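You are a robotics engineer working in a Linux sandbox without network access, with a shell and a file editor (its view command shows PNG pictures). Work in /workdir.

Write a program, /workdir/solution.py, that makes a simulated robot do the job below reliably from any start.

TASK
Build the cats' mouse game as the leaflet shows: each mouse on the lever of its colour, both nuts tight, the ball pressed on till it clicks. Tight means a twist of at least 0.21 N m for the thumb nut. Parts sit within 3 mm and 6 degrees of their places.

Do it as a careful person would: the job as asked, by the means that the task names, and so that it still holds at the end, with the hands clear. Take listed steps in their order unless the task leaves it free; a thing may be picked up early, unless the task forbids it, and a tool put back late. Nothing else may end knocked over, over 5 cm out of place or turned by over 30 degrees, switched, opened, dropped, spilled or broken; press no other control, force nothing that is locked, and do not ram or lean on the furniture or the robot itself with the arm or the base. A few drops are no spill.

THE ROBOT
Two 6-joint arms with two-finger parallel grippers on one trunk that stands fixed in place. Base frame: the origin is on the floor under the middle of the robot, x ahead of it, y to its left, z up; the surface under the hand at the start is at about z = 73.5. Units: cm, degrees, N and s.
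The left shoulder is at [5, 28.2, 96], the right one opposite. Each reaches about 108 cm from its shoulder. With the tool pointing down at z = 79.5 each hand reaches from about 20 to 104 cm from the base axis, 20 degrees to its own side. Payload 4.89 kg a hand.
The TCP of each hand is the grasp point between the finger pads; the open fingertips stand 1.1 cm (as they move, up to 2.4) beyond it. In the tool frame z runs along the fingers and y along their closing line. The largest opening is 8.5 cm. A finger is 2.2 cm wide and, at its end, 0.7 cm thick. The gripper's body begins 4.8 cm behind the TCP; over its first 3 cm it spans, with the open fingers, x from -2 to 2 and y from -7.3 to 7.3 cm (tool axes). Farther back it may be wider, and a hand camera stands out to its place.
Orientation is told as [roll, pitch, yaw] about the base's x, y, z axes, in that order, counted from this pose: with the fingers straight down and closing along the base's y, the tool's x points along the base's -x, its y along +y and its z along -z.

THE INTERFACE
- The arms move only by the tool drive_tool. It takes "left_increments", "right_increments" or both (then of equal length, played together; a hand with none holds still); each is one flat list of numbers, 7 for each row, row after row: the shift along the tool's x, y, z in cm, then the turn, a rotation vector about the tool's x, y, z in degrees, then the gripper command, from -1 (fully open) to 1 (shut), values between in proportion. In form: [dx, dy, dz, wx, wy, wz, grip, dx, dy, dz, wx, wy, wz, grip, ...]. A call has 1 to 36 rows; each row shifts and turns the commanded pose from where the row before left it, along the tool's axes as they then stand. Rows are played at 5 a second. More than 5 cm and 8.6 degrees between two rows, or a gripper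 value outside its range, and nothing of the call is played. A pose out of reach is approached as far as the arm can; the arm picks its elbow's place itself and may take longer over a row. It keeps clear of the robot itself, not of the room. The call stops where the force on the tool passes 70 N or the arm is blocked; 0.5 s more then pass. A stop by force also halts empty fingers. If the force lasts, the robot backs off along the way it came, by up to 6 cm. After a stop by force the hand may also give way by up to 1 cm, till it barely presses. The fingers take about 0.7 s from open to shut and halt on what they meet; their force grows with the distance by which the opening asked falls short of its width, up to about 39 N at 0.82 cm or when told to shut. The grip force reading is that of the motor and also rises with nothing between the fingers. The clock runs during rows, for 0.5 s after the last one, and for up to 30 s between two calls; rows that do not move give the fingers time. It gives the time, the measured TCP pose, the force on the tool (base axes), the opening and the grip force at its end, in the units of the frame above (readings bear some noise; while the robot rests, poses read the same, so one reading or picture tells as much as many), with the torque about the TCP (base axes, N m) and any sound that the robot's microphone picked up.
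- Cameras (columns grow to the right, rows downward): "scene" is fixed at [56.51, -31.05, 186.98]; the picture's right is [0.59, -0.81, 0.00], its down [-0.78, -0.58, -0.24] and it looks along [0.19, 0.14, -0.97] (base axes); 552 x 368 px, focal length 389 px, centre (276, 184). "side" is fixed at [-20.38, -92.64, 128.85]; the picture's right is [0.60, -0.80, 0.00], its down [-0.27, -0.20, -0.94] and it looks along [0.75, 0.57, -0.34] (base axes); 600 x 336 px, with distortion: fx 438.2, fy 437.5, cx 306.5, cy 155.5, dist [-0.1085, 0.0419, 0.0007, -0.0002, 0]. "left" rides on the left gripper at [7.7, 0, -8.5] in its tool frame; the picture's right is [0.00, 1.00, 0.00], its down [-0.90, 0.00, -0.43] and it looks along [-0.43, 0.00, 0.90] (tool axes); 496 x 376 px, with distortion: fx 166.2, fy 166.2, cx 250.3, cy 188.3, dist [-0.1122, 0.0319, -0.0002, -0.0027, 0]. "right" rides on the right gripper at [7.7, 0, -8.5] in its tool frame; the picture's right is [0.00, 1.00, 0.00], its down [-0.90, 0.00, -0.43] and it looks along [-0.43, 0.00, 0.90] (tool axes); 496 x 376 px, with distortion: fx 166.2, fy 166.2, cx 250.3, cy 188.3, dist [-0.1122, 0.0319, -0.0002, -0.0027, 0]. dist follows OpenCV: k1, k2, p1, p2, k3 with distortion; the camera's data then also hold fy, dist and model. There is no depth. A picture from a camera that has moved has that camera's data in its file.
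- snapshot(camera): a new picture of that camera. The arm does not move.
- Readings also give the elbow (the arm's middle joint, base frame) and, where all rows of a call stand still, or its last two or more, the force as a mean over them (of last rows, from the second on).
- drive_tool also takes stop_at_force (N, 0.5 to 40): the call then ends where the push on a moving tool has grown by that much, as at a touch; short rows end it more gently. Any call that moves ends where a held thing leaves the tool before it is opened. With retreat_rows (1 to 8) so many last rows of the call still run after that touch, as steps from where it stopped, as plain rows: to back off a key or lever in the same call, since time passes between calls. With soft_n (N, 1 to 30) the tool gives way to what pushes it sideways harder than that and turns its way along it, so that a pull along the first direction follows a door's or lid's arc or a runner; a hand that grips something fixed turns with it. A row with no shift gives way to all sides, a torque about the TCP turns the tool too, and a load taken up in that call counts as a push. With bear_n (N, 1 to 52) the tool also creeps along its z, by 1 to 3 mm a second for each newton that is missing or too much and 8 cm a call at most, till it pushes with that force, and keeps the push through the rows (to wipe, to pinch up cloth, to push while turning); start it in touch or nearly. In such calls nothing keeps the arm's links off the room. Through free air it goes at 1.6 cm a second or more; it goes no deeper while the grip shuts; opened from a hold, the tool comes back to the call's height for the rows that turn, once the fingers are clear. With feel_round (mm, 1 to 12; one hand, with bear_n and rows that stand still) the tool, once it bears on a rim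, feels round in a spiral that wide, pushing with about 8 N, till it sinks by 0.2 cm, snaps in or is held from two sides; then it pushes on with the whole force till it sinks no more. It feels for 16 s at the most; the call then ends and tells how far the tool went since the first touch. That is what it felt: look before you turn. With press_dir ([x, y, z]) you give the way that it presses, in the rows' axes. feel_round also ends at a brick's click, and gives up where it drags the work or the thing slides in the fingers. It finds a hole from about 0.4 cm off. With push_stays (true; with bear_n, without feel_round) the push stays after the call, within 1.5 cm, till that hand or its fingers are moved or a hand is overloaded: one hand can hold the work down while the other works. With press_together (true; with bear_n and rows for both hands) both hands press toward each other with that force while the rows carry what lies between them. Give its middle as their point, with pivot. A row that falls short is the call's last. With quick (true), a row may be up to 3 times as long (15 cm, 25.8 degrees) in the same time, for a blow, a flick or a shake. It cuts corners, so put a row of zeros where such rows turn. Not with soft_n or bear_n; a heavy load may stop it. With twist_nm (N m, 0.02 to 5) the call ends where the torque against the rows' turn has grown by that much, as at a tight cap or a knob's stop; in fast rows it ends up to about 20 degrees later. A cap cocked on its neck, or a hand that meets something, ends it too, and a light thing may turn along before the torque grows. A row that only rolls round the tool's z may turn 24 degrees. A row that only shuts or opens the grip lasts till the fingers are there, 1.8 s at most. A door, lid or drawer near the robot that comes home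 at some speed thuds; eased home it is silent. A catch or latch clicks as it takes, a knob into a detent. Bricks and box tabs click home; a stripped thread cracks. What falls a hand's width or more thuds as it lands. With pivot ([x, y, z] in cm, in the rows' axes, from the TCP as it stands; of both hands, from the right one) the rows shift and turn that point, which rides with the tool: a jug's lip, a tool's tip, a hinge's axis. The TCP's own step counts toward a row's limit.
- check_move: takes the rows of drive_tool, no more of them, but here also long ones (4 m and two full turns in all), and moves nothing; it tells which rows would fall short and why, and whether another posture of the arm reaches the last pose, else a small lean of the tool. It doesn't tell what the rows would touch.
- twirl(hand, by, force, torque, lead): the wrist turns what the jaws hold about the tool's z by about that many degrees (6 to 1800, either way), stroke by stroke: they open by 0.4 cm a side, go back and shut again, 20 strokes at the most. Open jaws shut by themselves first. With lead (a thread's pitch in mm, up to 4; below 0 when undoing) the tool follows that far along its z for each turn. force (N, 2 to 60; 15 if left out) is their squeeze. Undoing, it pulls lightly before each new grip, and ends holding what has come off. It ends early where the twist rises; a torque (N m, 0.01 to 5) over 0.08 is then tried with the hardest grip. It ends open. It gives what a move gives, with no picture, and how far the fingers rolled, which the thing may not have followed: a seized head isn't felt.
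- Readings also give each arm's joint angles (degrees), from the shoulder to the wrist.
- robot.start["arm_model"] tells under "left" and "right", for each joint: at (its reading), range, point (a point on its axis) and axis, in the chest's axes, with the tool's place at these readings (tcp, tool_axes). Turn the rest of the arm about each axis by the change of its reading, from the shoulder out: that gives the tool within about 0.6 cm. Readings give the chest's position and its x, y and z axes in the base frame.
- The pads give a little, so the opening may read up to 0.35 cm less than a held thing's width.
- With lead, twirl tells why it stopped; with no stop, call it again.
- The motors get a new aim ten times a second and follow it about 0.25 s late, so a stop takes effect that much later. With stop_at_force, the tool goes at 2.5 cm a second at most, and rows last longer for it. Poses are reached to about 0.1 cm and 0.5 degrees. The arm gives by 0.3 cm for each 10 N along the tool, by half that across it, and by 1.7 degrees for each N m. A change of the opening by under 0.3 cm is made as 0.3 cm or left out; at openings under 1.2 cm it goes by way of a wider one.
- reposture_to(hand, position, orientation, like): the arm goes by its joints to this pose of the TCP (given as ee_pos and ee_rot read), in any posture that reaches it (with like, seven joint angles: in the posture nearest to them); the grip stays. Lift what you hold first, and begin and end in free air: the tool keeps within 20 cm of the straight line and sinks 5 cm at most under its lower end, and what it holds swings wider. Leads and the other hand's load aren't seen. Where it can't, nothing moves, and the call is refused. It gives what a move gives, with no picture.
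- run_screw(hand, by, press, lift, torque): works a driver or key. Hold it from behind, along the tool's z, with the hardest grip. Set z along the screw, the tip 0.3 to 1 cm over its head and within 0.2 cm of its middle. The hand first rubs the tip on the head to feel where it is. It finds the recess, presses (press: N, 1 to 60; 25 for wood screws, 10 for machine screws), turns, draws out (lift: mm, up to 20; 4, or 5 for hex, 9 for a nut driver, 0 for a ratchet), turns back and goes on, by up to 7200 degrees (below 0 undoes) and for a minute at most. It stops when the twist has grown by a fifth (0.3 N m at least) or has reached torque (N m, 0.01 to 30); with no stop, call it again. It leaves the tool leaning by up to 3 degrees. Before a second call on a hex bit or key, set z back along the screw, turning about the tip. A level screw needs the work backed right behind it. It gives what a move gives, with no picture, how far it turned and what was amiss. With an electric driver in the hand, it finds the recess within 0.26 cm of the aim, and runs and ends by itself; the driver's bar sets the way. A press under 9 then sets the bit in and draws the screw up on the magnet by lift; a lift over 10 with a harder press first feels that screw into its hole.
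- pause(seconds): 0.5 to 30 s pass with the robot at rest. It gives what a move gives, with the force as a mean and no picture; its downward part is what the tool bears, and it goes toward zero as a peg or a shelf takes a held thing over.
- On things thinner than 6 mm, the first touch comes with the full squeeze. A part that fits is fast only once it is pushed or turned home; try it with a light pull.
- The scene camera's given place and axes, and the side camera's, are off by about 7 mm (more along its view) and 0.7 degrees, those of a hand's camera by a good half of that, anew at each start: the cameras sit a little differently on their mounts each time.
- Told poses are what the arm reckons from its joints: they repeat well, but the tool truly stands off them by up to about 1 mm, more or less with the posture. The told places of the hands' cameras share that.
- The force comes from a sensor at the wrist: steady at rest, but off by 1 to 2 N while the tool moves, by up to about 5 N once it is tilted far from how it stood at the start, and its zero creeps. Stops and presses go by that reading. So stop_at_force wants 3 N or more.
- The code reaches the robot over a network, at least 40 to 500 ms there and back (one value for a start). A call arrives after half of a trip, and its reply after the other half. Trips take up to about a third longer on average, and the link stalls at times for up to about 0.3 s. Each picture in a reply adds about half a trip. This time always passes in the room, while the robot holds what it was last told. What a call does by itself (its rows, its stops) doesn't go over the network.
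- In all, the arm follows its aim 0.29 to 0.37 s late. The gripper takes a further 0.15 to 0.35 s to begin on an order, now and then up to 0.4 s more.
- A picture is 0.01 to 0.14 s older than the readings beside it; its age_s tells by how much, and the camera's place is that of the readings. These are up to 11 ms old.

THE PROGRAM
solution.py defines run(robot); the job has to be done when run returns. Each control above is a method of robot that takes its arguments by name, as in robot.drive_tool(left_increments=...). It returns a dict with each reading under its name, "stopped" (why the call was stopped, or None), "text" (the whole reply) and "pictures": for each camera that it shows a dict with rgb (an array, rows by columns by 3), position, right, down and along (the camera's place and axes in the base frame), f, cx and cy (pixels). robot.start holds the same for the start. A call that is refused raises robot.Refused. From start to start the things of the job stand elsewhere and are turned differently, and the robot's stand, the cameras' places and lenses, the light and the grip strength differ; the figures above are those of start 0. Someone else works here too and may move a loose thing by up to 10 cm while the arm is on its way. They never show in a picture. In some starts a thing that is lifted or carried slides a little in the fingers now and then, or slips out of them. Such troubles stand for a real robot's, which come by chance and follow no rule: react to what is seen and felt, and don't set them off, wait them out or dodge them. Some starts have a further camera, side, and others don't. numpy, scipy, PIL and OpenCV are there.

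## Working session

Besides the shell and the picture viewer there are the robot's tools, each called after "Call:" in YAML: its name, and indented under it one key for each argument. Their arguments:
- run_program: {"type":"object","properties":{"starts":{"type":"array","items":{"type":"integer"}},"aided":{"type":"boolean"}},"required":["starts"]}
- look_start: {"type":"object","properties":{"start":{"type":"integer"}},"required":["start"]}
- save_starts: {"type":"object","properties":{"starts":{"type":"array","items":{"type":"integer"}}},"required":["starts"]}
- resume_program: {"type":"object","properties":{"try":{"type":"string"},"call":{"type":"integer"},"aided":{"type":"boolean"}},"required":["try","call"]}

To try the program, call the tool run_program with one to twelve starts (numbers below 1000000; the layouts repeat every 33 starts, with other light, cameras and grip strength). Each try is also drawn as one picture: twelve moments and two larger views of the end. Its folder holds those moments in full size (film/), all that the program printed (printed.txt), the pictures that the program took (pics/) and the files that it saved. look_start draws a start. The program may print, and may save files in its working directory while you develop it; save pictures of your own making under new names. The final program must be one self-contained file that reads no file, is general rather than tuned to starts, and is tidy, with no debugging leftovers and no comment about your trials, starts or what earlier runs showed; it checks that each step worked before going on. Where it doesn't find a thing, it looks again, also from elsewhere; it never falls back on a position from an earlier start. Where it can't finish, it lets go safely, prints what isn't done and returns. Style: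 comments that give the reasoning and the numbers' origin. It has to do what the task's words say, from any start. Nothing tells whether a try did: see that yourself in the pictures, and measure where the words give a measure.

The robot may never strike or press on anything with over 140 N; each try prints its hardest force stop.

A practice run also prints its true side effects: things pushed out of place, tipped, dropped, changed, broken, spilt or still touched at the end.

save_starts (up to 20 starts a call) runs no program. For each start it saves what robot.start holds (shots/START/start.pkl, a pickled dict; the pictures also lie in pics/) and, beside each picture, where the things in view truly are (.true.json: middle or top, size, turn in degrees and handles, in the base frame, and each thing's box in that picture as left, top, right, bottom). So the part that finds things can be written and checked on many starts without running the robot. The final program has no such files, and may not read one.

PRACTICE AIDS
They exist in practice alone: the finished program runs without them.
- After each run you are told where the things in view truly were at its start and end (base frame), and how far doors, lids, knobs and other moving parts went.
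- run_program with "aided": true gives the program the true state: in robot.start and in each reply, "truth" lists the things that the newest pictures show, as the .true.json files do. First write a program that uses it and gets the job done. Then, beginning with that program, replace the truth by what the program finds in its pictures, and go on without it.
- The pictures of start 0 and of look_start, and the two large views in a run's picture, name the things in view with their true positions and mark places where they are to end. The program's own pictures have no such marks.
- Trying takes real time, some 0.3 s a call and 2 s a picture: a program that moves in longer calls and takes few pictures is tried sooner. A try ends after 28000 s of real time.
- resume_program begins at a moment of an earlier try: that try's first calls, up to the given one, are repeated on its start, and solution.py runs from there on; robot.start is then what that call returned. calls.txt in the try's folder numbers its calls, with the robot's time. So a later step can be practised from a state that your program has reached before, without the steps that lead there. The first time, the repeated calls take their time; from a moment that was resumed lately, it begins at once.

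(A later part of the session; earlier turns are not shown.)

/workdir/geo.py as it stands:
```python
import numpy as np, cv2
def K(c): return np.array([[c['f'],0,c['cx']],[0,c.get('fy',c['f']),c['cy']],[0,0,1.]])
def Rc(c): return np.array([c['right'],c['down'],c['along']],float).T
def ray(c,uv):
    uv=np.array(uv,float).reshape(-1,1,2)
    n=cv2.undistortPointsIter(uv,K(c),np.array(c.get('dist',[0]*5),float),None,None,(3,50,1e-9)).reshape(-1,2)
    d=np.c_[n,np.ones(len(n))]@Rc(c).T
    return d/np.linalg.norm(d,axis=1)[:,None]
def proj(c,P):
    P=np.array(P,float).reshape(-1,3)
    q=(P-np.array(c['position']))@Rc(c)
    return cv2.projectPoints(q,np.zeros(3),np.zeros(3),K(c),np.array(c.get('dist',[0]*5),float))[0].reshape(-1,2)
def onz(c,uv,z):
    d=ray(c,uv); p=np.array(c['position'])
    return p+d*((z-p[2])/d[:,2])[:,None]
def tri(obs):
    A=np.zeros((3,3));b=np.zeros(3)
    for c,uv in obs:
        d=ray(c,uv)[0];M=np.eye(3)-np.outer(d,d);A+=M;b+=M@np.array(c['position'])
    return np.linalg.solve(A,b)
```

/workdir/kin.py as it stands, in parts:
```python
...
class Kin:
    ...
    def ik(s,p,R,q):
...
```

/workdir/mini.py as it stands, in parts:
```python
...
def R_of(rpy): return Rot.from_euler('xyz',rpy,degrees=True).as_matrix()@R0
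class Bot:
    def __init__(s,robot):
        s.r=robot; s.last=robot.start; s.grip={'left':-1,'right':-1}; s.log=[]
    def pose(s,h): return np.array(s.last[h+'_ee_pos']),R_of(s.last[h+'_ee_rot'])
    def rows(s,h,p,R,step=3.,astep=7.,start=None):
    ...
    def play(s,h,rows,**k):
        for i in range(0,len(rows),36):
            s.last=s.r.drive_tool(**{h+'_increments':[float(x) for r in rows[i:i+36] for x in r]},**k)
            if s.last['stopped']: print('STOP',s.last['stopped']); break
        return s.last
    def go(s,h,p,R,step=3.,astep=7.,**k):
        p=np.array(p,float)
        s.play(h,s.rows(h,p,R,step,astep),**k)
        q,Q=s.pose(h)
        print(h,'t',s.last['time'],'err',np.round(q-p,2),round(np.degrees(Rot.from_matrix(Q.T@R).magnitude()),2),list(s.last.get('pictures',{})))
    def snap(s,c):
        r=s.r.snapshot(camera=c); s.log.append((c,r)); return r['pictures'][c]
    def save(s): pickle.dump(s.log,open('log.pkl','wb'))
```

View /workdir/tmp/a.png

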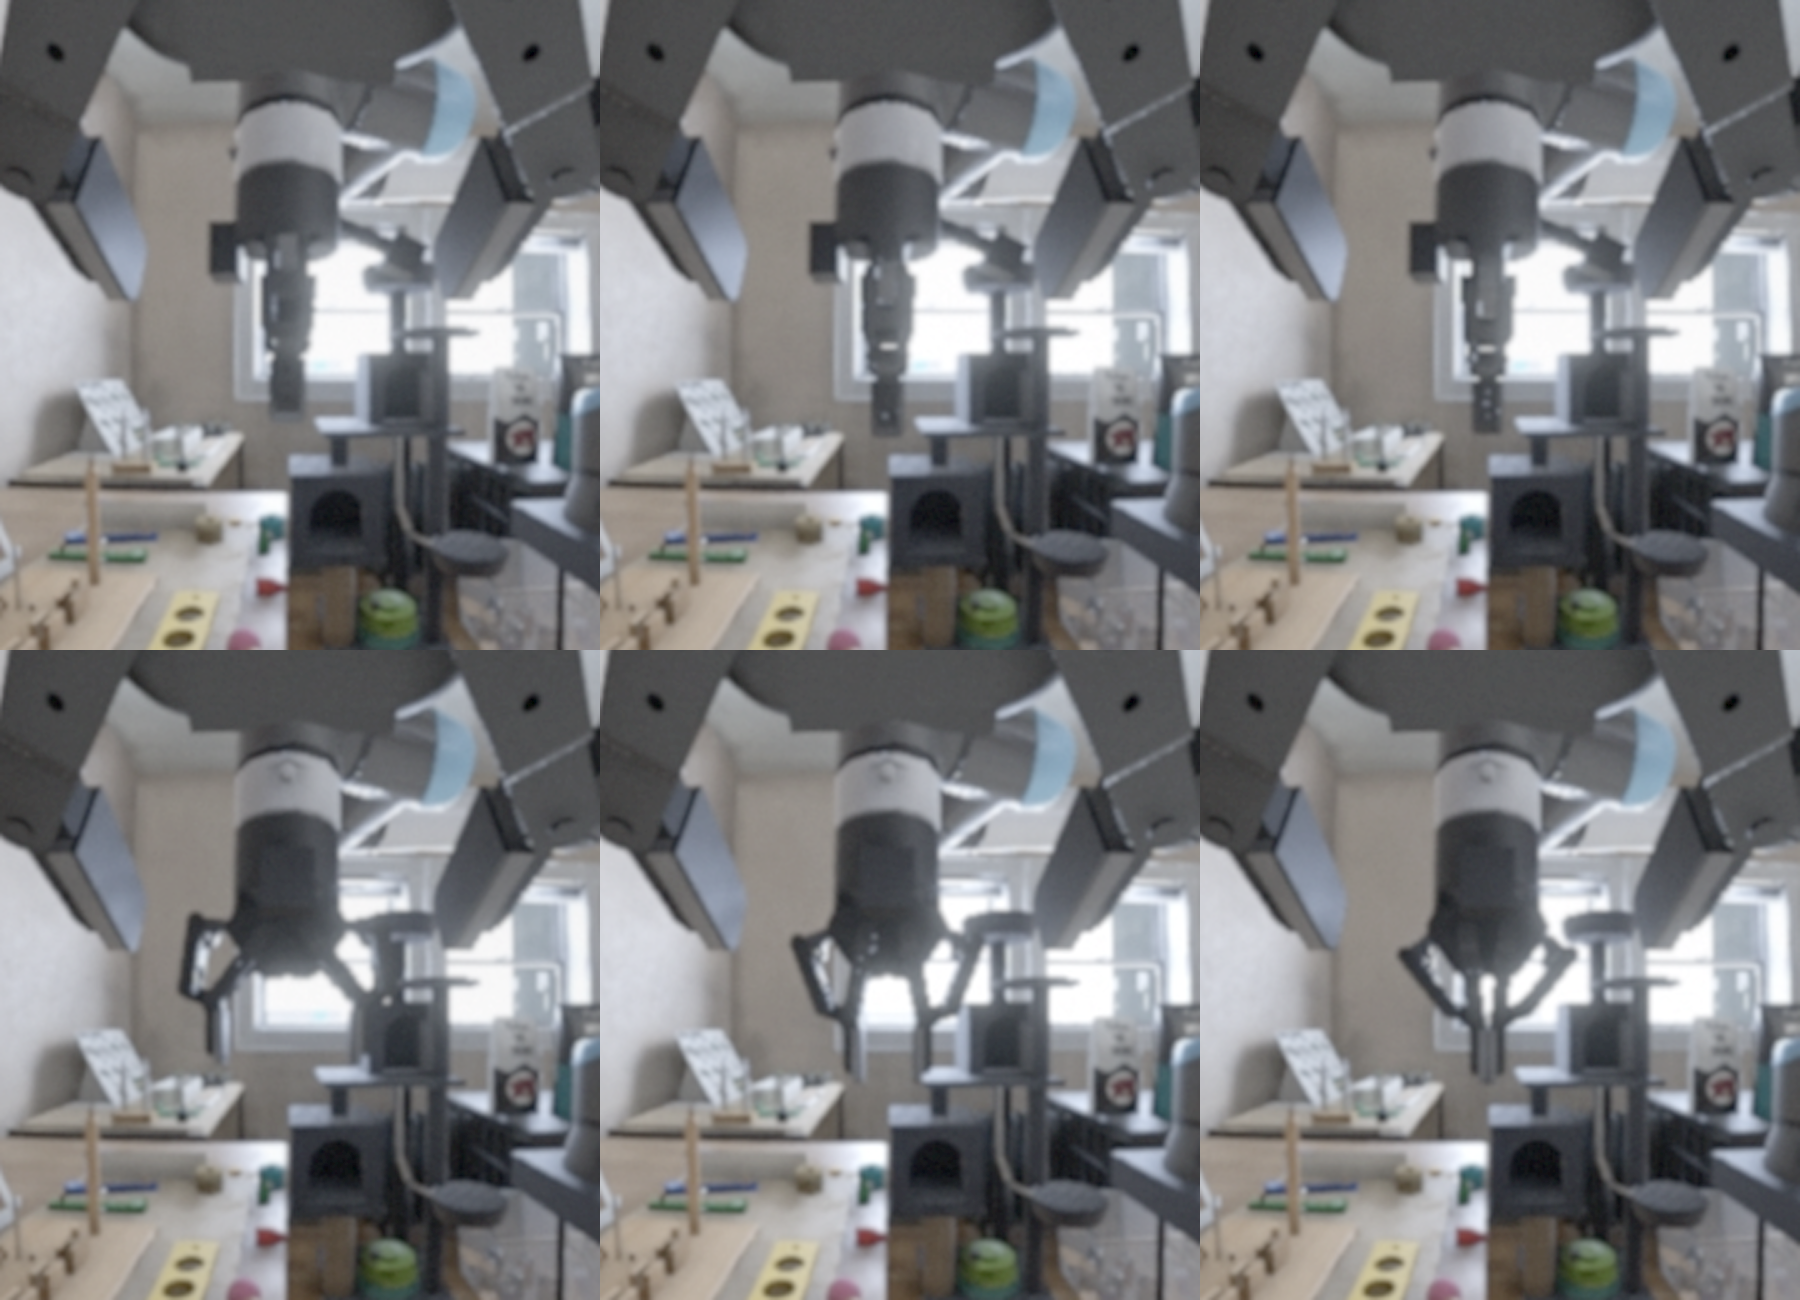

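```bash
cd /workdir && ls -l --time-style=full-iso runs/005_start0 runs/004_start0 runs/004_start4| grep -v "^total" | cut -c30-
python3 - <<'E'
import re
s=open('/workdir/mini.py').read()
s=s.replace("s.log=[]","s.log=[]; s.cmd={h:s.pose(h) for h in s.grip}",1)
s=s.replace("s.play(h,s.rows(h,p,R,step,astep),**k)\n        q,Q=s.pose(h)","s.play(h,s.rows(h,p,R,step,astep,s.cmd[h]),**k)\n        q,Q=s.pose(h)\n        s.cmd[h]=(p,R) if np.linalg.norm(q-p)<0.4 else (q,Q)")
s+='''
CAM=np.array([7.7,0,-8.5])
def view(b,h,target,dist,rpy,off=10):
    """camera at dist from target; the target lies `off` degrees above the picture's middle"""
    R=R_of(rpy); a=np.radians(25.5-off)
    d=R@np.array([-np.sin(a),0,np.cos(a)])
    return np.array(target)-d*dist-R@CAM,R
'''
open('/workdir/mini.py','w').write(s)
E
cat mini.py kin.py > solution.py; cat >> solution.py <<'E'
import time
def run(robot):
    t0=time.time()
    b=Bot(robot); h='right'; k=Kin(robot.start,h)
    def shot(p,rpy):
        R=R_of(rpy); p=np.array(p,float)
        q=k.ik(p,R,np.array(b.last[h+'_joint angles'])[k.idx])
        if q is None or q[2]<8: print('skip',p,rpy); return
        b.go(h,p,R); b.log.append(('state',b.last)); b.snap(h)
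    # base centre (88.7,-18); post near (87,-32) top 93.2; studs top ~84
    for yaw in (0,60,120,60,0,-60,-120,-60): shot([82,-22,100],[0,0,yaw])
    for rpy in ([20,0,0],[-20,0,0],[0,20,0],[0,-25,0]): shot([82,-22,100],rpy)
    shot([85,-12,98],[0,0,0])
    shot([85,-15,87],[0,0,0])
    shot([85,-15,81],[0,0,0])
    shot([85,-8,81],[0,0,0])
    shot([90,-8,82],[0,-15,0])
    shot([92,-12,87],[0,-15,0])
    shot([99,-13,84],[0,-25,0])
    shot([101,-18,87],[0,-25,0])
    shot([101,-18,98],[0,-25,0])
    shot([92,-26,98],[0,0,0])
    shot([88,-28,98],[0,-25,0])
    shot([84,-28,98],[0,-55,0])
    shot([76,-20,95],[0,-45,0])
    shot([80,-14,83],[0,-45,0])
    shot([80,-22,83],[0,-45,0])
    shot([80,-28,83],[0,-45,0])
    shot([76,-20,100],[0,0,0])
    shot([86,-15,100],[0,0,90])
    shot([86,-12,86],[0,0,90])
    shot([86,-6,86],[0,0,90])
    shot([86,-15,100],[0,0,45])
    shot([86,-15,100],[0,0,-45])
    shot([86,-13,99],[0,0,-90])
    shot([86,-13,88],[0,0,-90])
    shot([86,-18,87],[0,0,-90])
    shot([86,-15,100],[0,0,-45])
    shot([86,-42,100],[0,0,0])
    # levers, wall
    shot([92,-45,88],[0,0,0])
    shot([92,-43,80.5],[0,0,0])
    shot([88,-43,80.5],[0,-35,0])
    shot([92,-45,88],[0,0,0])
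    shot([91,-46,84],[0,0,90])
    shot([91,-52,84],[0,-30,90])
    shot([88,-57,85],[0,0,45])
    shot([88,-57,85],[0,0,0])
    shot([78,-57,84],[0,-30,0])
    # drum, nut, mice, ball, lid
    shot([72,-55,82],[0,0,0])
    shot([70,-62,78],[0,-20,0])
    shot([66,-50,81],[0,-20,0])
    shot([64,-36,80],[0,0,0])
    shot([64,-34,80],[0,-30,80])
    shot([64,-24,81],[0,0,0])
    shot([66,-22,81],[0,-40,0])
    shot([74,-18,82],[0,0,0])
    shot([64,-26,81],[0,-30,-80])
    shot([64,-36,80],[0,-30,-80])
    b.save()
    print(time.time()-t0)
E
```

```text
2190 1970-01-01 00:00:00.000000000 +0000 calls.txt
4096 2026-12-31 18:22:44.543717316 +0000 film
6804 1970-01-01 00:00:00.000000000 +0000 film.png
1903 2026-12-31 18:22:31.179716752 +0000 log.pkl
4096 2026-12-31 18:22:30.311840813 +0000 pics
1708 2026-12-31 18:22:25.798053115 +0000 printed.txt
4694 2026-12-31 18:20:31.900883099 +0000 solution.py


1095 1970-01-01 00:00:00.000000000 +0000 calls.txt
4096 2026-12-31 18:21:40.971714634 +0000 film
2533 1970-01-01 00:00:00.000000000 +0000 film.png
5742 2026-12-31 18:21:34.767714373 +0000 log.pkl
4096 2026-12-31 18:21:33.831741215 +0000 pics
 867 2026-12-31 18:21:28.483714108 +0000 printed.txt
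4694 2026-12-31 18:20:30.093279596 +0000 solution.py


820 1970-01-01 00:00:00.000000000 +0000 calls.txt
096 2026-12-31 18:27:21.331728990 +0000 film
748 1970-01-01 00:00:00.000000000 +0000 film.png
285 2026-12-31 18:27:14.815728715 +0000 log.pkl
096 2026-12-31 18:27:14.805327669 +0000 pics
273 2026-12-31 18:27:13.633006120 +0000 printed.txt
606 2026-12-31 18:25:16.550109846 +0000 solution.py
```

Call:
run_program:
  starts: [0]
  aided: true

```text
start 0: the program ran to its end; ended at 140 s after 114 calls; force stops 0; side effects: none; picture: runs/006_start0/film.png
truly, at the start (base frame, cm): beech base middle [88.7, -18.0, 83.8], turned -90.0 degrees; red lever middle [91.0, 13.8, 75.7], turned -90.0 degrees; red mouse middle [62.5, -34.4, 74.8], turned -85.0 degrees; yellow lever middle [91.0, 6.3, 75.7], turned -90.0 degrees; yellow mouse middle [79.3, 16.4, 76.6], turned 163.0 degrees; green lever middle [91.0, -42.3, 75.7], turned -90.0 degrees; green mouse middle [64.3, -48.7, 75.7], turned 166.0 degrees; blue lever middle [92.0, -50.1, 75.7], turned 102.0 degrees; blue mouse middle [79.6, 30.4, 75.7], turned -68.0 degrees; keeper bar middle [88.0, 21.5, 75.0], turned 0.0 degrees; back wall middle [88.0, -57.5, 77.1], turned 0.0 degrees; side block middle [63.5, 12.3, 76.7], turned 120.0 degrees; side block middle [74.4, -0.2, 77.1], turned 0.0 degrees; cheese lid middle [72.1, -18.6, 75.0], turned -90.0 degrees; beige sisal drum middle [72.0, 15.8, 76.4], turned -180.0 degrees; teal sisal drum middle [63.2, -55.9, 75.5], turned 96.0 degrees
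truly, at the end (base frame, cm): beech base middle [88.7, -18.0, 83.8], turned -90.0 degrees; red lever middle [91.0, 13.8, 75.7], turned -90.0 degrees; red mouse middle [62.5, -34.4, 74.8], turned -85.0 degrees; yellow lever middle [91.0, 6.3, 75.7], turned -90.0 degrees; yellow mouse middle [79.3, 16.4, 76.6], turned 163.0 degrees; green lever middle [91.0, -42.3, 75.7], turned -90.0 degrees; green mouse middle [64.3, -48.7, 75.7], turned 166.0 degrees; blue lever middle [92.0, -50.1, 75.7], turned 102.0 degrees; blue mouse middle [79.6, 30.4, 75.7], turned -68.0 degrees; keeper bar middle [88.0, 21.5, 75.0], turned 0.0 degrees; back wall middle [88.0, -57.5, 77.1], turned 0.0 degrees; side block middle [63.5, 12.3, 76.7], turned 120.0 degrees; side block middle [74.4, -0.2, 77.1], turned 0.0 degrees; cheese lid middle [72.1, -18.6, 75.0], turned -90.0 degrees; beige sisal drum middle [72.0, 15.8, 76.4], turned -180.0 degrees; teal sisal drum middle [63.2, -55.9, 75.5], turned 96.0 degrees
t 5.4 err [0.07 0.01 0.06] 0.22 []
right t 8.4 err [0.08 0.01 0.09] 0.14 []
right t 11.4 err [ 0.04 -0.02  0.02] 0.14 []
right t 14.4 err [ 0.04 -0.02  0.01] 0.1 []
right t 17.4 err [0.   0.06 0.02] 0.17 []
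right t 20.4 err [0.04 0.03 0.07] 0.17 []
right t 23.4 err [0.03 0.03 0.06] 0.1 []
right t 26.4 err [0.02 0.03 0.03] 0.14 []
right t 28.9 err [0.04 0.05 0.09] 0.1 []
skip [ 82. -22. 100.] [0, 20, 0]
right t 31.1 err [ 0.02 -0.04  0.02] 0.34 []
right t 33.1 err [ 0.02  0.05 -0.01] 0.32 []
right t 35.1 err [0.   0.07 0.02] 0.2 []
right t 36.7 err [ 0.08 -0.01 -0.01] 0.2 []
right t 38.5 err [-0.03  0.01  0.05] 0.3 []
right t 40.5 err [0.04 0.06 0.09] 0.12 []
right t 42.3 err [0.04 0.05 0.04] 0.0 []
right t 44.1 err [-0.01  0.04  0.08] 0.26 []
right t 45.8 err [ 0.05 -0.04  0.05] 0.26 []
right t 47.8 err [0.07 0.03 0.02] 0.26 []
right t 50.0 err [ 0.06 -0.01  0.01] 0.17 []
right t 52.1 err [0.05 0.02 0.11] 0.2 []
right t 54.3 err [0.03 0.   0.05] 0.25 []
right t 56.3 err [0.01 0.04 0.02] 0.18 []
right t 58.5 err [0.   0.05 0.05] 0.18 []
right t 60.3 err [ 0.03 -0.06  0.06] 0.14 []
right t 61.9 err [0.07 0.03 0.09] 0.14 []
right t 64.6 err [0.02 0.   0.11] 0.22 []
right t 68.4 err [ 0.01 -0.01  0.09] 0.28 []
right t 70.6 err [0.07 0.01 0.06] 0.22 []
right t 72.2 err [-0.01 -0.02  0.09] 0.36 []
right t 74.8 err [ 0.   -0.04  0.06] 0.22 []
right t 78.6 err [-0.01 -0.04  0.08] 0.33 []
right t 81.2 err [ 0.   -0.02  0.02] 0.2 []
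right t 83.1 err [ 0.01 -0.03  0.12] 0.22 []
right t 84.7 err [-0.01  0.03  0.09] 0.14 []
right t 87.3 err [ 0.01 -0.03  0.05] 0.17 []
right t 90.3 err [-0.01 -0.1   0.13] 0.3 []
right t 92.5 err [ 0.02 -0.05  0.11] 0.24 []
right t 94.5 err [ 0.02 -0.05  0.16] 0.14 []
right t 96.7 err [ 0.   -0.03  0.13] 0.26 []
right t 99.1 err [0.03 0.03 0.19] 0.14 []
right t 102.9 err [ 0.07 -0.06  0.1 ] 0.1 []
right t 105.1 err [ 0.05 -0.05  0.15] 0.22 []
right t 107.8 err [ 0.06 -0.01  0.11] 0.25 []
right t 110.5 err [ 0.05 -0.02  0.1 ] 0.3 []
right t 112.7 err [-0.02 -0.08  0.1 ] 0.1 []
right t 114.9 err [ 0.03 -0.05  0.14] 0.14 []
right t 116.7 err [-0.01 -0.04  0.1 ] 0.1 []
right t 118.9 err [ 0.01 -0.07  0.1 ] 0.22 []
right t 121.1 err [ 0.   -0.06  0.09] 0.3 []
right t 124.9 err [-0.03 -0.02  0.16] 0.26 []
right t 128.7 err [ 0.   -0.01  0.17] 0.14 []
right t 131.1 err [-0.01 -0.07  0.16] 0.16 []
right t 133.5 err [0.02 0.   0.18] 0.14 []
right t 137.2 err [0.02 0.01 0.15] 0.26 []
right t 139.2 err [ 0.03 -0.04  0.11] 0.2 []
117.48223543167114
```

```bash
cd /workdir; ls runs; grep -v "^right t" runs/006_start0/printed.txt; grep "^right t" runs/006_start0/printed.txt | awk '{printf "%s | ", $0}' | sed 's/right t//g; s/\[\]//g' | cut -c1-2500
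```

```text
003_start0
004_start0
004_start4
005_start0
006_start0
skip [ 82. -22. 100.] [0, 20, 0]
117.48223543167114
 2.4 err [-0.03 -0.02  0.04] 0.2  |  5.4 err [0.07 0.01 0.06] 0.22  |  8.4 err [0.08 0.01 0.09] 0.14  |  11.4 err [ 0.04 -0.02  0.02] 0.14  |  14.4 err [ 0.04 -0.02  0.01] 0.1  |  17.4 err [0.   0.06 0.02] 0.17  |  20.4 err [0.04 0.03 0.07] 0.17  |  23.4 err [0.03 0.03 0.06] 0.1  |  26.4 err [0.02 0.03 0.03] 0.14  |  28.9 err [0.04 0.05 0.09] 0.1  |  31.1 err [ 0.02 -0.04  0.02] 0.34  |  33.1 err [ 0.02  0.05 -0.01] 0.32  |  35.1 err [0.   0.07 0.02] 0.2  |  36.7 err [ 0.08 -0.01 -0.01] 0.2  |  38.5 err [-0.03  0.01  0.05] 0.3  |  40.5 err [0.04 0.06 0.09] 0.12  |  42.3 err [0.04 0.05 0.04] 0.0  |  44.1 err [-0.01  0.04  0.08] 0.26  |  45.8 err [ 0.05 -0.04  0.05] 0.26  |  47.8 err [0.07 0.03 0.02] 0.26  |  50.0 err [ 0.06 -0.01  0.01] 0.17  |  52.1 err [0.05 0.02 0.11] 0.2  |  54.3 err [0.03 0.   0.05] 0.25  |  56.3 err [0.01 0.04 0.02] 0.18  |  58.5 err [0.   0.05 0.05] 0.18  |  60.3 err [ 0.03 -0.06  0.06] 0.14  |  61.9 err [0.07 0.03 0.09] 0.14  |  64.6 err [0.02 0.   0.11] 0.22  |  68.4 err [ 0.01 -0.01  0.09] 0.28  |  70.6 err [0.07 0.01 0.06] 0.22  |  72.2 err [-0.01 -0.02  0.09] 0.36  |  74.8 err [ 0.   -0.04  0.06] 0.22  |  78.6 err [-0.01 -0.04  0.08] 0.33  |  81.2 err [ 0.   -0.02  0.02] 0.2  |  83.1 err [ 0.01 -0.03  0.12] 0.22  |  84.7 err [-0.01  0.03  0.09] 0.14  |  87.3 err [ 0.01 -0.03  0.05] 0.17  |  90.3 err [-0.01 -0.1   0.13] 0.3  |  92.5 err [ 0.02 -0.05  0.11] 0.24  |  94.5 err [ 0.02 -0.05  0.16] 0.14  |  96.7 err [ 0.   -0.03  0.13] 0.26  |  99.1 err [0.03 0.03 0.19] 0.14  |  102.9 err [ 0.07 -0.06  0.1 ] 0.1  |  105.1 err [ 0.05 -0.05  0.15] 0.22  |  107.8 err [ 0.06 -0.01  0.11] 0.25  |  110.5 err [ 0.05 -0.02  0.1 ] 0.3  |  112.7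 err [-0.02 -0.08  0.1 ] 0.1  |  114.9 err [ 0.03 -0.05  0.14] 0.14  |  116.7 err [-0.01 -0.04  0.1 ] 0.1  |  118.9 err [ 0.01 -0.07  0.1 ] 0.22  |  121.1 err [ 0.   -0.06  0.09] 0.3  |  124.9 err [-0.03 -0.02  0.16] 0.26  |  128.7 err [ 0.   -0.01  0.17] 0.14  |  131.1 err [-0.01 -0.07  0.16] 0.16  |  133.5 err [0.02 0.   0.18] 0.14  |  137.2 err [0.02 0.01 0.15] 0.26  |  139.2 err [ 0.03 -0.04  0.11] 0.2  | 
```

```bash
cd /workdir && cat > sheet.py <<'E'
import pickle,cv2,numpy as np,sys
def load(run):
    L=pickle.load(open(f'/workdir/runs/{run}/log.pkl','rb')); out=[]; st=None
    for c,r in L:
        if c=='state': st=r
        else: p=dict(r['pictures'][c]); p['state']=st; p['hand']=c; out.append(p)
    return out
def sheet(P,ids,name,scale=1.0,cols=3,crop=(0,0,496,290),gamma=0.8):
    ims=[]
    for i in ids:
        x0,y0,x1,y1=crop
        im=P[i]['rgb'][y0:y1,x0:x1,::-1]
        im=cv2.resize(im,None,fx=scale,fy=scale,interpolation=cv2.INTER_CUBIC)
        im=np.ascontiguousarray((255*(im/255.)**gamma).astype(np.uint8))
        cv2.putText(im,str(i),(5,20),0,0.7,(0,255,255),2); ims.append(im)
    while len(ims)%cols: ims.append(np.zeros_like(ims[0]))
    cv2.imwrite(f'/workdir/tmp/{name}.png',np.vstack([np.hstack(ims[k:k+cols]) for k in range(0,len(ims),cols)]))
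E
python3 -c "
from sheet import *
P=load('006_start0'); print(len(P))
sheet(P,[13,14,16,17,24,25,29,30],'a',1.7,2,(0,0,496,260))"
```

```text
57
```

View /workdir/tmp/a.png

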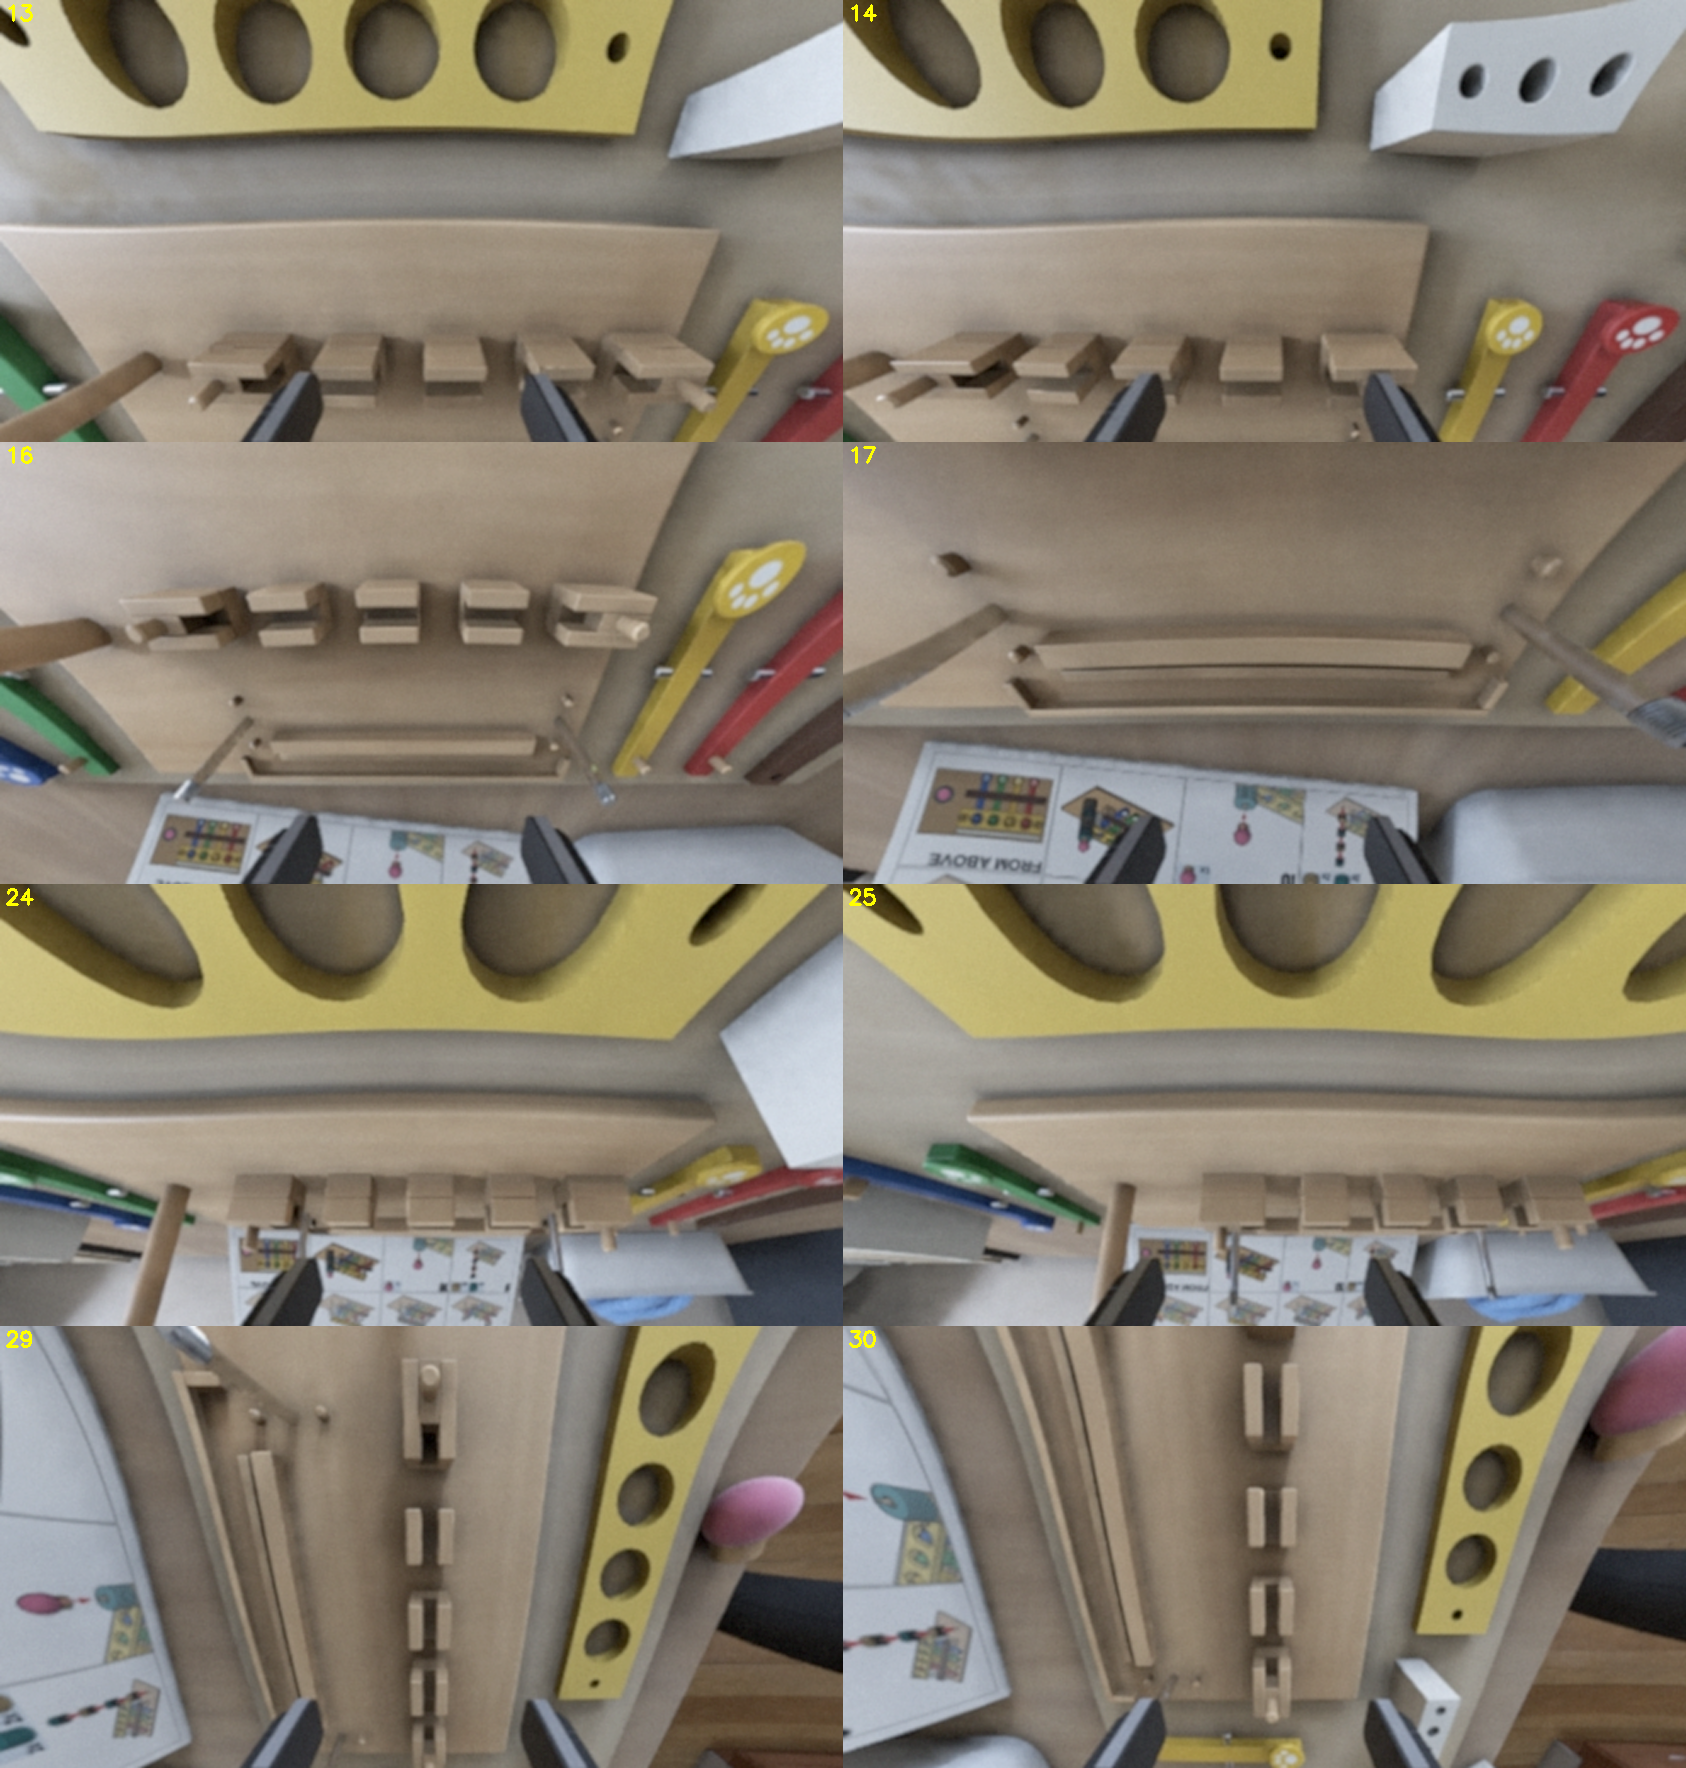

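```bash
cd /workdir && python3 -c "
from sheet import *
P=load('006_start0')
sheet(P,[39,40,42,43,46,47,48,49,50,51,55,56],'a',1.3,3,(0,0,496,260))"
```

```text
(no output)
```

View /workdir/tmp/a.png

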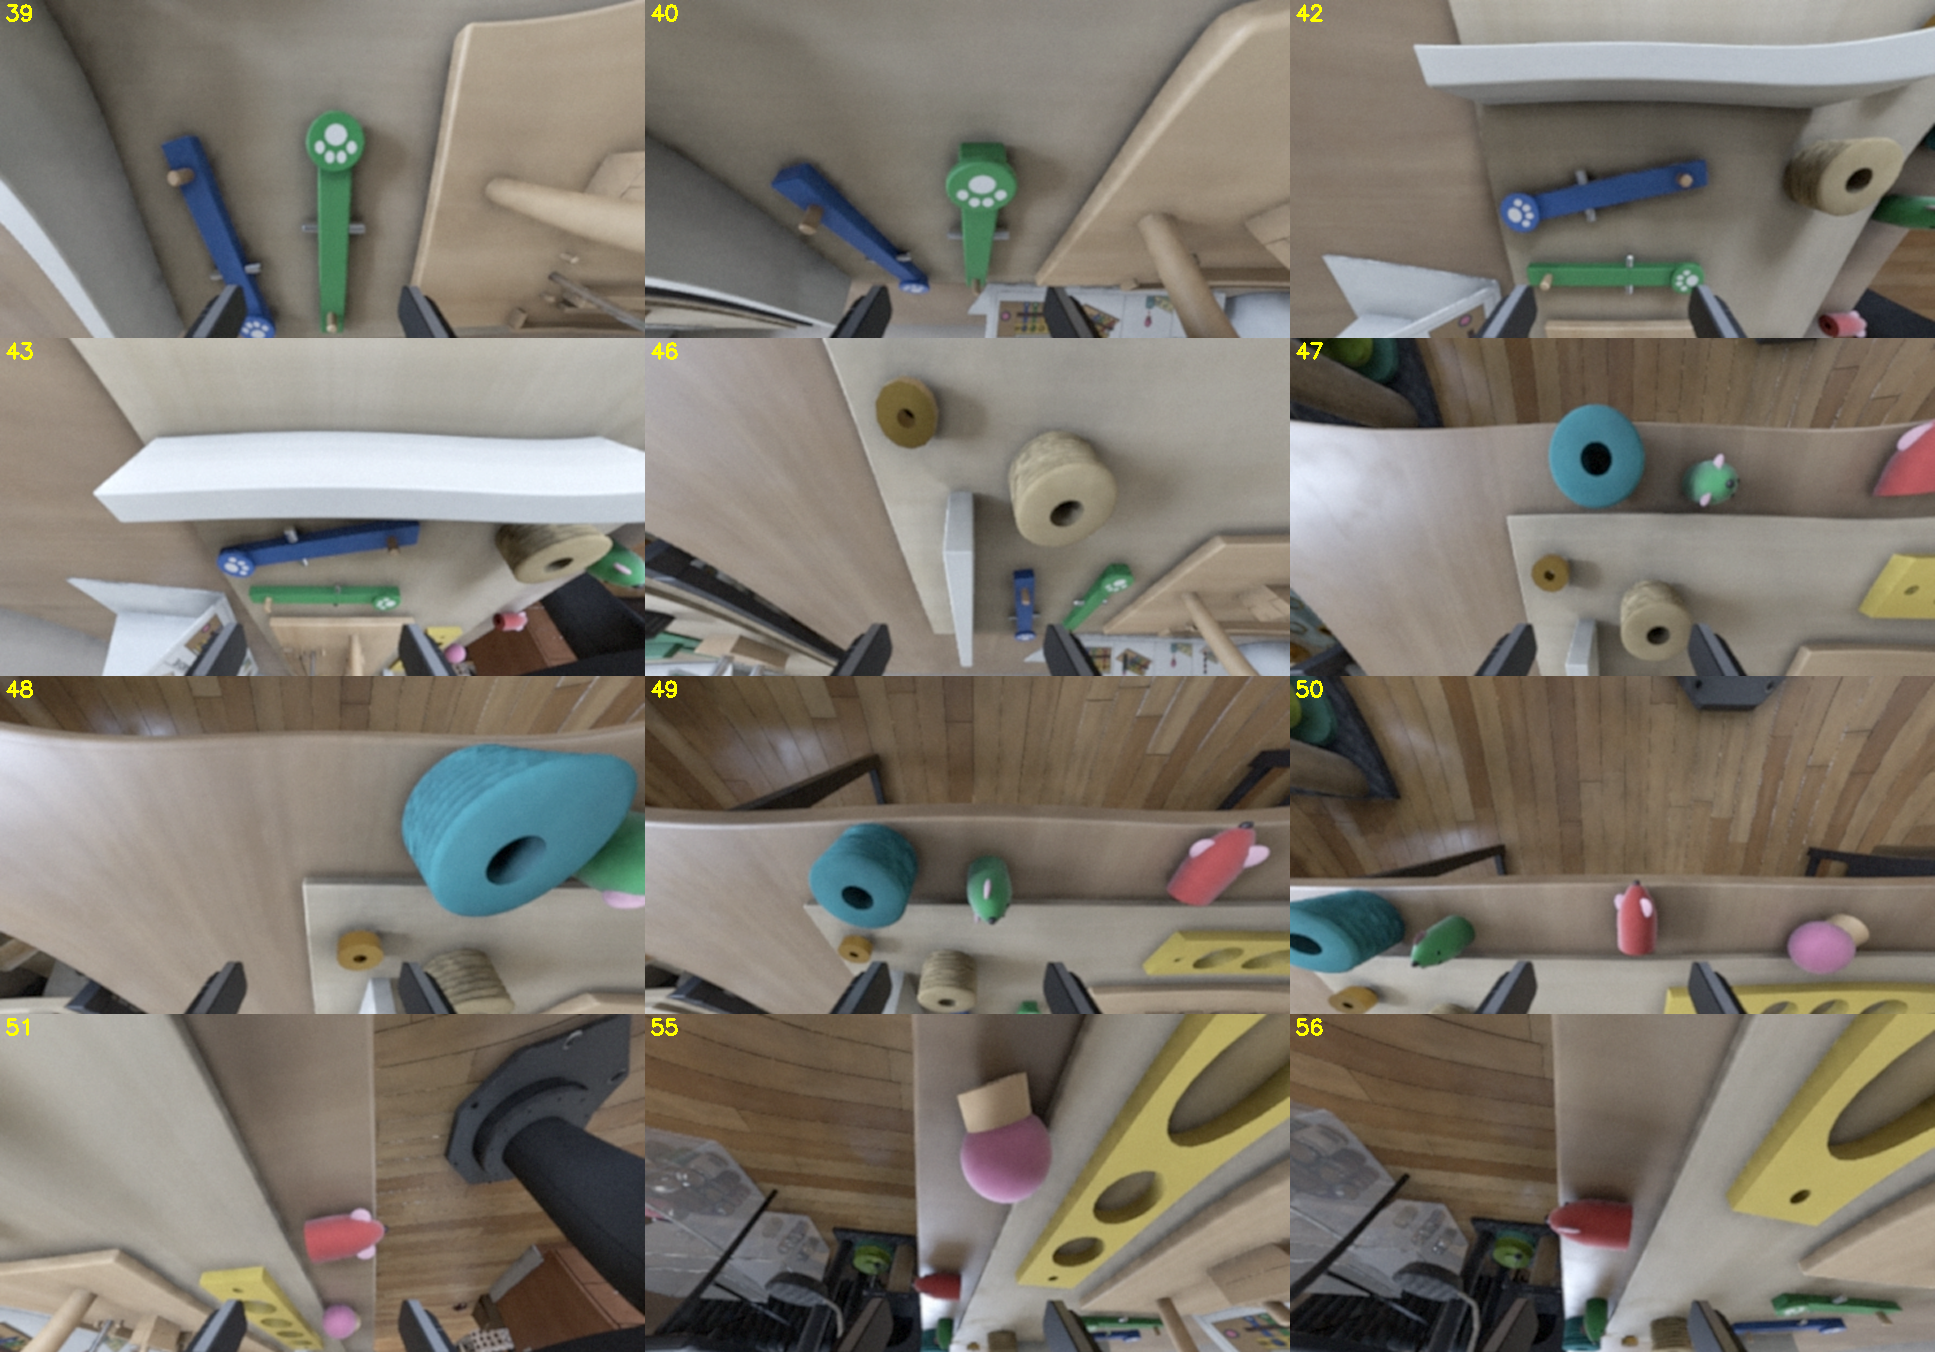

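```bash
cd /workdir && cat > ba.py <<'E'
import numpy as np,cv2,pickle,sys
from sheet import load
from geo import *
from mini import R_of
from scipy.optimize import least_squares
from scipy.spatial.transform import Rotation as Rot
def toolcam(P):
    for p in P[:60:8]:
        s=p['state'];h=p['hand'];R=R_of(s[h+'_ee_rot'])
        print(np.round(R.T@(p['position']-np.array(s[h+'_ee_pos'])),2),np.round(R.T@p['along'],4),np.round(R.T@p['right'],4),p['age_s'])
def ba(P):
    sift=cv2.SIFT_create(contrastThreshold=0.012,enable_precise_upscale=True)
    F=[]
    for p in P:
        g=cv2.cvtColor(p['rgb'],cv2.COLOR_RGB2GRAY); m=np.zeros_like(g); m[4:215,4:-4]=255; m[215:290,205:295]=255
        k,d=sift.detectAndCompute(g,m); uv=np.array([x.pt for x in k]); sz=np.array([x.size for x in k])
        keep=sz<8
        F.append((ray(p,uv[keep])@Rc(p),d[keep]))
    bf=cv2.BFMatcher(); M=[]
    for i in range(len(P)):
        for j in range(i+1,len(P)):
            if np.linalg.norm(P[i]['position']-P[j]['position'])<3: continue
            ms=[a for a,b in bf.knnMatch(F[i][1],F[j][1],k=2) if a.distance<0.7*b.distance]
            if len(ms)<10: continue
            for a in ms: M.append((i,j,*F[i][0][a.queryIdx],*F[j][0][a.trainIdx]))
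    M=np.array(M); I=M[:,0].astype(int);J=M[:,1].astype(int)
    C=np.array([p['position'] for p in P]);Rs=np.array([Rot.from_matrix(Rc(p)).as_matrix() for p in P])
    def res(x,per=None):
        Cc=C+Rs@x[:3]; Rr=Rs@Rot.from_rotvec(x[3:6]).as_matrix()
        if per is not None: Cc=Cc+per
        a=np.einsum('nij,nj->ni',Rr[I],M[:,2:5]);b=np.einsum('nij,nj->ni',Rr[J],M[:,5:8]);t=Cc[J]-Cc[I]
        na=np.cross(t,a);nb=np.cross(t,b)
        return 166*np.sum(na*b,1)/np.sqrt((na**2).sum(1)+(nb**2).sum(1))
    x=np.zeros(6)
    for sc in (3,1,0.3):
        x=least_squares(res,x,loss='cauchy',f_scale=sc,x_scale=[1,1,1,.03,.03,.03]).x
        r=res(x); print(len(r),np.median(abs(r)),np.round(x[:3],3),np.round(np.degrees(x[3:]),3))
    return x
def fix(P,x):
    for p in P:
        R=Rot.from_matrix(Rc(p)).as_matrix(); p['position']=p['position']+R@x[:3]; R=R@Rot.from_rotvec(x[3:6]).as_matrix()
        p['right'],p['down'],p['along']=R.T
if __name__=='__main__':
    P=load('006_start0'); toolcam(P)
    ba(P[:11]); ba(P[:8]); ba(P[11:38]); ba(P[38:]); x=ba(P); fix(P,x); pickle.dump(P,open('tmp/P006.pkl','wb'))
E
python3 ba.py
```

```text
[ 7.63 -0.03 -8.38] [-4.310e-01 -4.000e-04  9.024e-01] [-1.7e-03  1.0e+00 -3.0e-04] 0.035
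[ 7.62  0.   -8.44] [-4.295e-01 -8.000e-04  9.031e-01] [-3.0000e-03  1.0001e+00 -5.0000e-04] 0.028
[ 7.64 -0.06 -8.42] [-4.295e-01 -9.000e-04  9.030e-01] [-1.4e-03  1.0e+00  4.0e-04] 0.028
[ 7.69 -0.03 -8.39] [-0.4289 -0.0014  0.9033] [-1.9e-03  1.0e+00  7.0e-04] 0.034
[ 7.64  0.03 -8.43] [-4.291e-01 -4.000e-04  9.033e-01] [-9.e-04  1.e+00 -0.e+00] 0.035
[ 7.65  0.   -8.39] [-0.4291 -0.0015  0.9033] [-2.1e-03  1.0e+00  7.0e-04] 0.048
[ 7.62  0.06 -8.4 ] [-0.4291 -0.0023  0.9033] [-0.0021  1.      0.0016] 0.049
[ 7.71  0.06 -8.43] [-0.4303 -0.0028  0.9027] [-0.0011  1.      0.0026] 0.034
2414 0.39143979348802327 [0.084 1.161 4.269] [-0.361 -0.034 -0.006]
2414 0.3261844752707195 [ 0.278 -0.359 -0.625] [-0.284 -0.251  0.029]
2414 0.3234879359235555 [ 0.376 -0.863 -2.213] [-0.262 -0.329  0.037]
1142 0.35018185493401643 [ -5.388 -22.027  43.318] [ -0.345  14.053 -29.641]
1142 0.3363052043919902 [-2.599 -8.997 14.129] [ -0.317   7.05  -15.172]
1142 0.3277714433594413 [ -1.186 -10.043  13.385] [-0.277  3.282 -7.448]
9219 0.3444036548750606 [ 0.199 -0.14   0.249] [-0.283 -0.11  -0.058]
9219 0.3231984933204041 [ 0.239 -0.139  0.257] [-0.317 -0.187 -0.047]
9219 0.3227512789507817 [ 0.261 -0.137  0.259] [-0.32  -0.224 -0.053]
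428 4.4664280426456635 [ 0.803 -0.744  0.177] [-1.516 -1.716 -0.596]
428 4.609928154377307 [ 0.561 -0.271  0.119] [-0.688 -1.114 -0.337]
428 4.592457254349821 [ 0.454 -0.178  0.142] [-0.54  -0.807 -0.255]
26938 0.4909344233870042 [ 0.235 -0.117  0.237] [-0.286 -0.18  -0.06 ]
26938 0.48782095876055026 [ 0.257 -0.131  0.253] [-0.309 -0.225 -0.043]
26938 0.4894036965223152 [ 0.275 -0.137  0.257] [-0.314 -0.254 -0.044]
```

```bash
cd /workdir && cat > ortho.py <<'E'
import numpy as np,cv2,pickle
from geo import *
def ortho(p,o,a,b,ra,rb,S=40,label='',gain=None):
    """picture of the plane o + s*a + t*b; s runs right, t runs up"""
    s,t=np.meshgrid(np.arange(ra[0],ra[1],1/S),np.arange(rb[1],rb[0],-1/S))
    G=np.array(o)+s[...,None]*np.array(a)+t[...,None]*np.array(b)
    uv=proj(p,G).reshape(*s.shape,2).astype(np.float32)
    im=cv2.remap(p['rgb'],uv[...,0],uv[...,1],cv2.INTER_CUBIC).astype(float)
    lo,hi=np.percentile(im[im.sum(2)>0],[1,99.7]) if im.any() else (0,1)
    im=np.ascontiguousarray(np.clip((im-lo)/(hi-lo)*235+15,0,255).astype(np.uint8)[:,:,::-1])
    ov=im.copy()
    for k in range(int(np.ceil(ra[0])),int(ra[1])+1):
        x=int(round((k-ra[0])*S)); cv2.line(ov,(x,0),(x,im.shape[0]),(255,255,0),1)
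    for k in range(int(np.ceil(rb[0])),int(rb[1])+1):
        y=int(round((rb[1]-k)*S)); cv2.line(ov,(0,y),(im.shape[1],y),(255,255,0),1)
    im=cv2.addWeighted(im,.75,ov,.25,0)
    for k in range(int(np.ceil(ra[0])),int(ra[1])+1): cv2.putText(im,str(k),(int((k-ra[0])*S)+2,im.shape[0]-4),0,.4,(0,0,255),1)
    for k in range(int(np.ceil(rb[0])),int(rb[1])+1): cv2.putText(im,str(k),(2,int((rb[1]-k)*S)-2),0,.4,(0,0,255),1)
    cv2.putText(im,label,(30,18),0,.6,(0,255,255),2)
    return im
def stack(rows,name):
    W=max(sum(i.shape[1] for i in r) for r in rows); out=[]
    for r in rows:
        H=max(i.shape[0] for i in r)
        x=np.hstack([np.pad(i,((0,H-i.shape[0]),(0,0),(0,0))) for i in r]); out.append(np.pad(x,((0,4),(0,W-x.shape[1]),(0,0))))
    cv2.imwrite(f'/workdir/tmp/{name}.png',np.vstack(out))
E
python3 - <<'E'
from ortho import *
P=pickle.load(open('tmp/P006.pkl','rb'))
o=np.array([88.7,-18,74.4])
for i in (13,14,16,17,18,24,25,26,29,30,34,35): print(i,np.round(P[i]['position']-o,1))
stack([[ortho(P[18],o+[0,0,1.2],[0,1,0],[1,0,0],(-19,19),(-2,11),45,'18 z1.2')],
[ortho(P[16],o+[0,0,4.4],[0,1,0],[1,0,0],(-19,19),(-6,1),45,'16 z4.4')],
[ortho(P[25],o+[-3.8,0,0],[0,1,0],[0,0,1],(-19,19),(0,7),45,'25 x-3.8')],
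[ortho(P[29],o+[0,0,4.4],[0,1,0],[1,0,0],(-19,19),(-6,1),45,'29 z4.4')],
],'a')
E
```

```text
13 [-11.3   3.3  14.7]
14 [-11.4  10.4  14.8]
16 [-6.2  6.3 18.5]
17 [-0.   5.2 13.8]
18 [ 2.   0.2 16.8]
24 [-19.9   4.3   8.9]
25 [-19.8  -3.8   8.9]
26 [-19.8  -9.8   9. ]
29 [-2.9 -1.7 19.8]
30 [-2.9  4.3 19.8]
34 [-2.4 12.7 21.8]
35 [-2.4  7.7 20.8]
```

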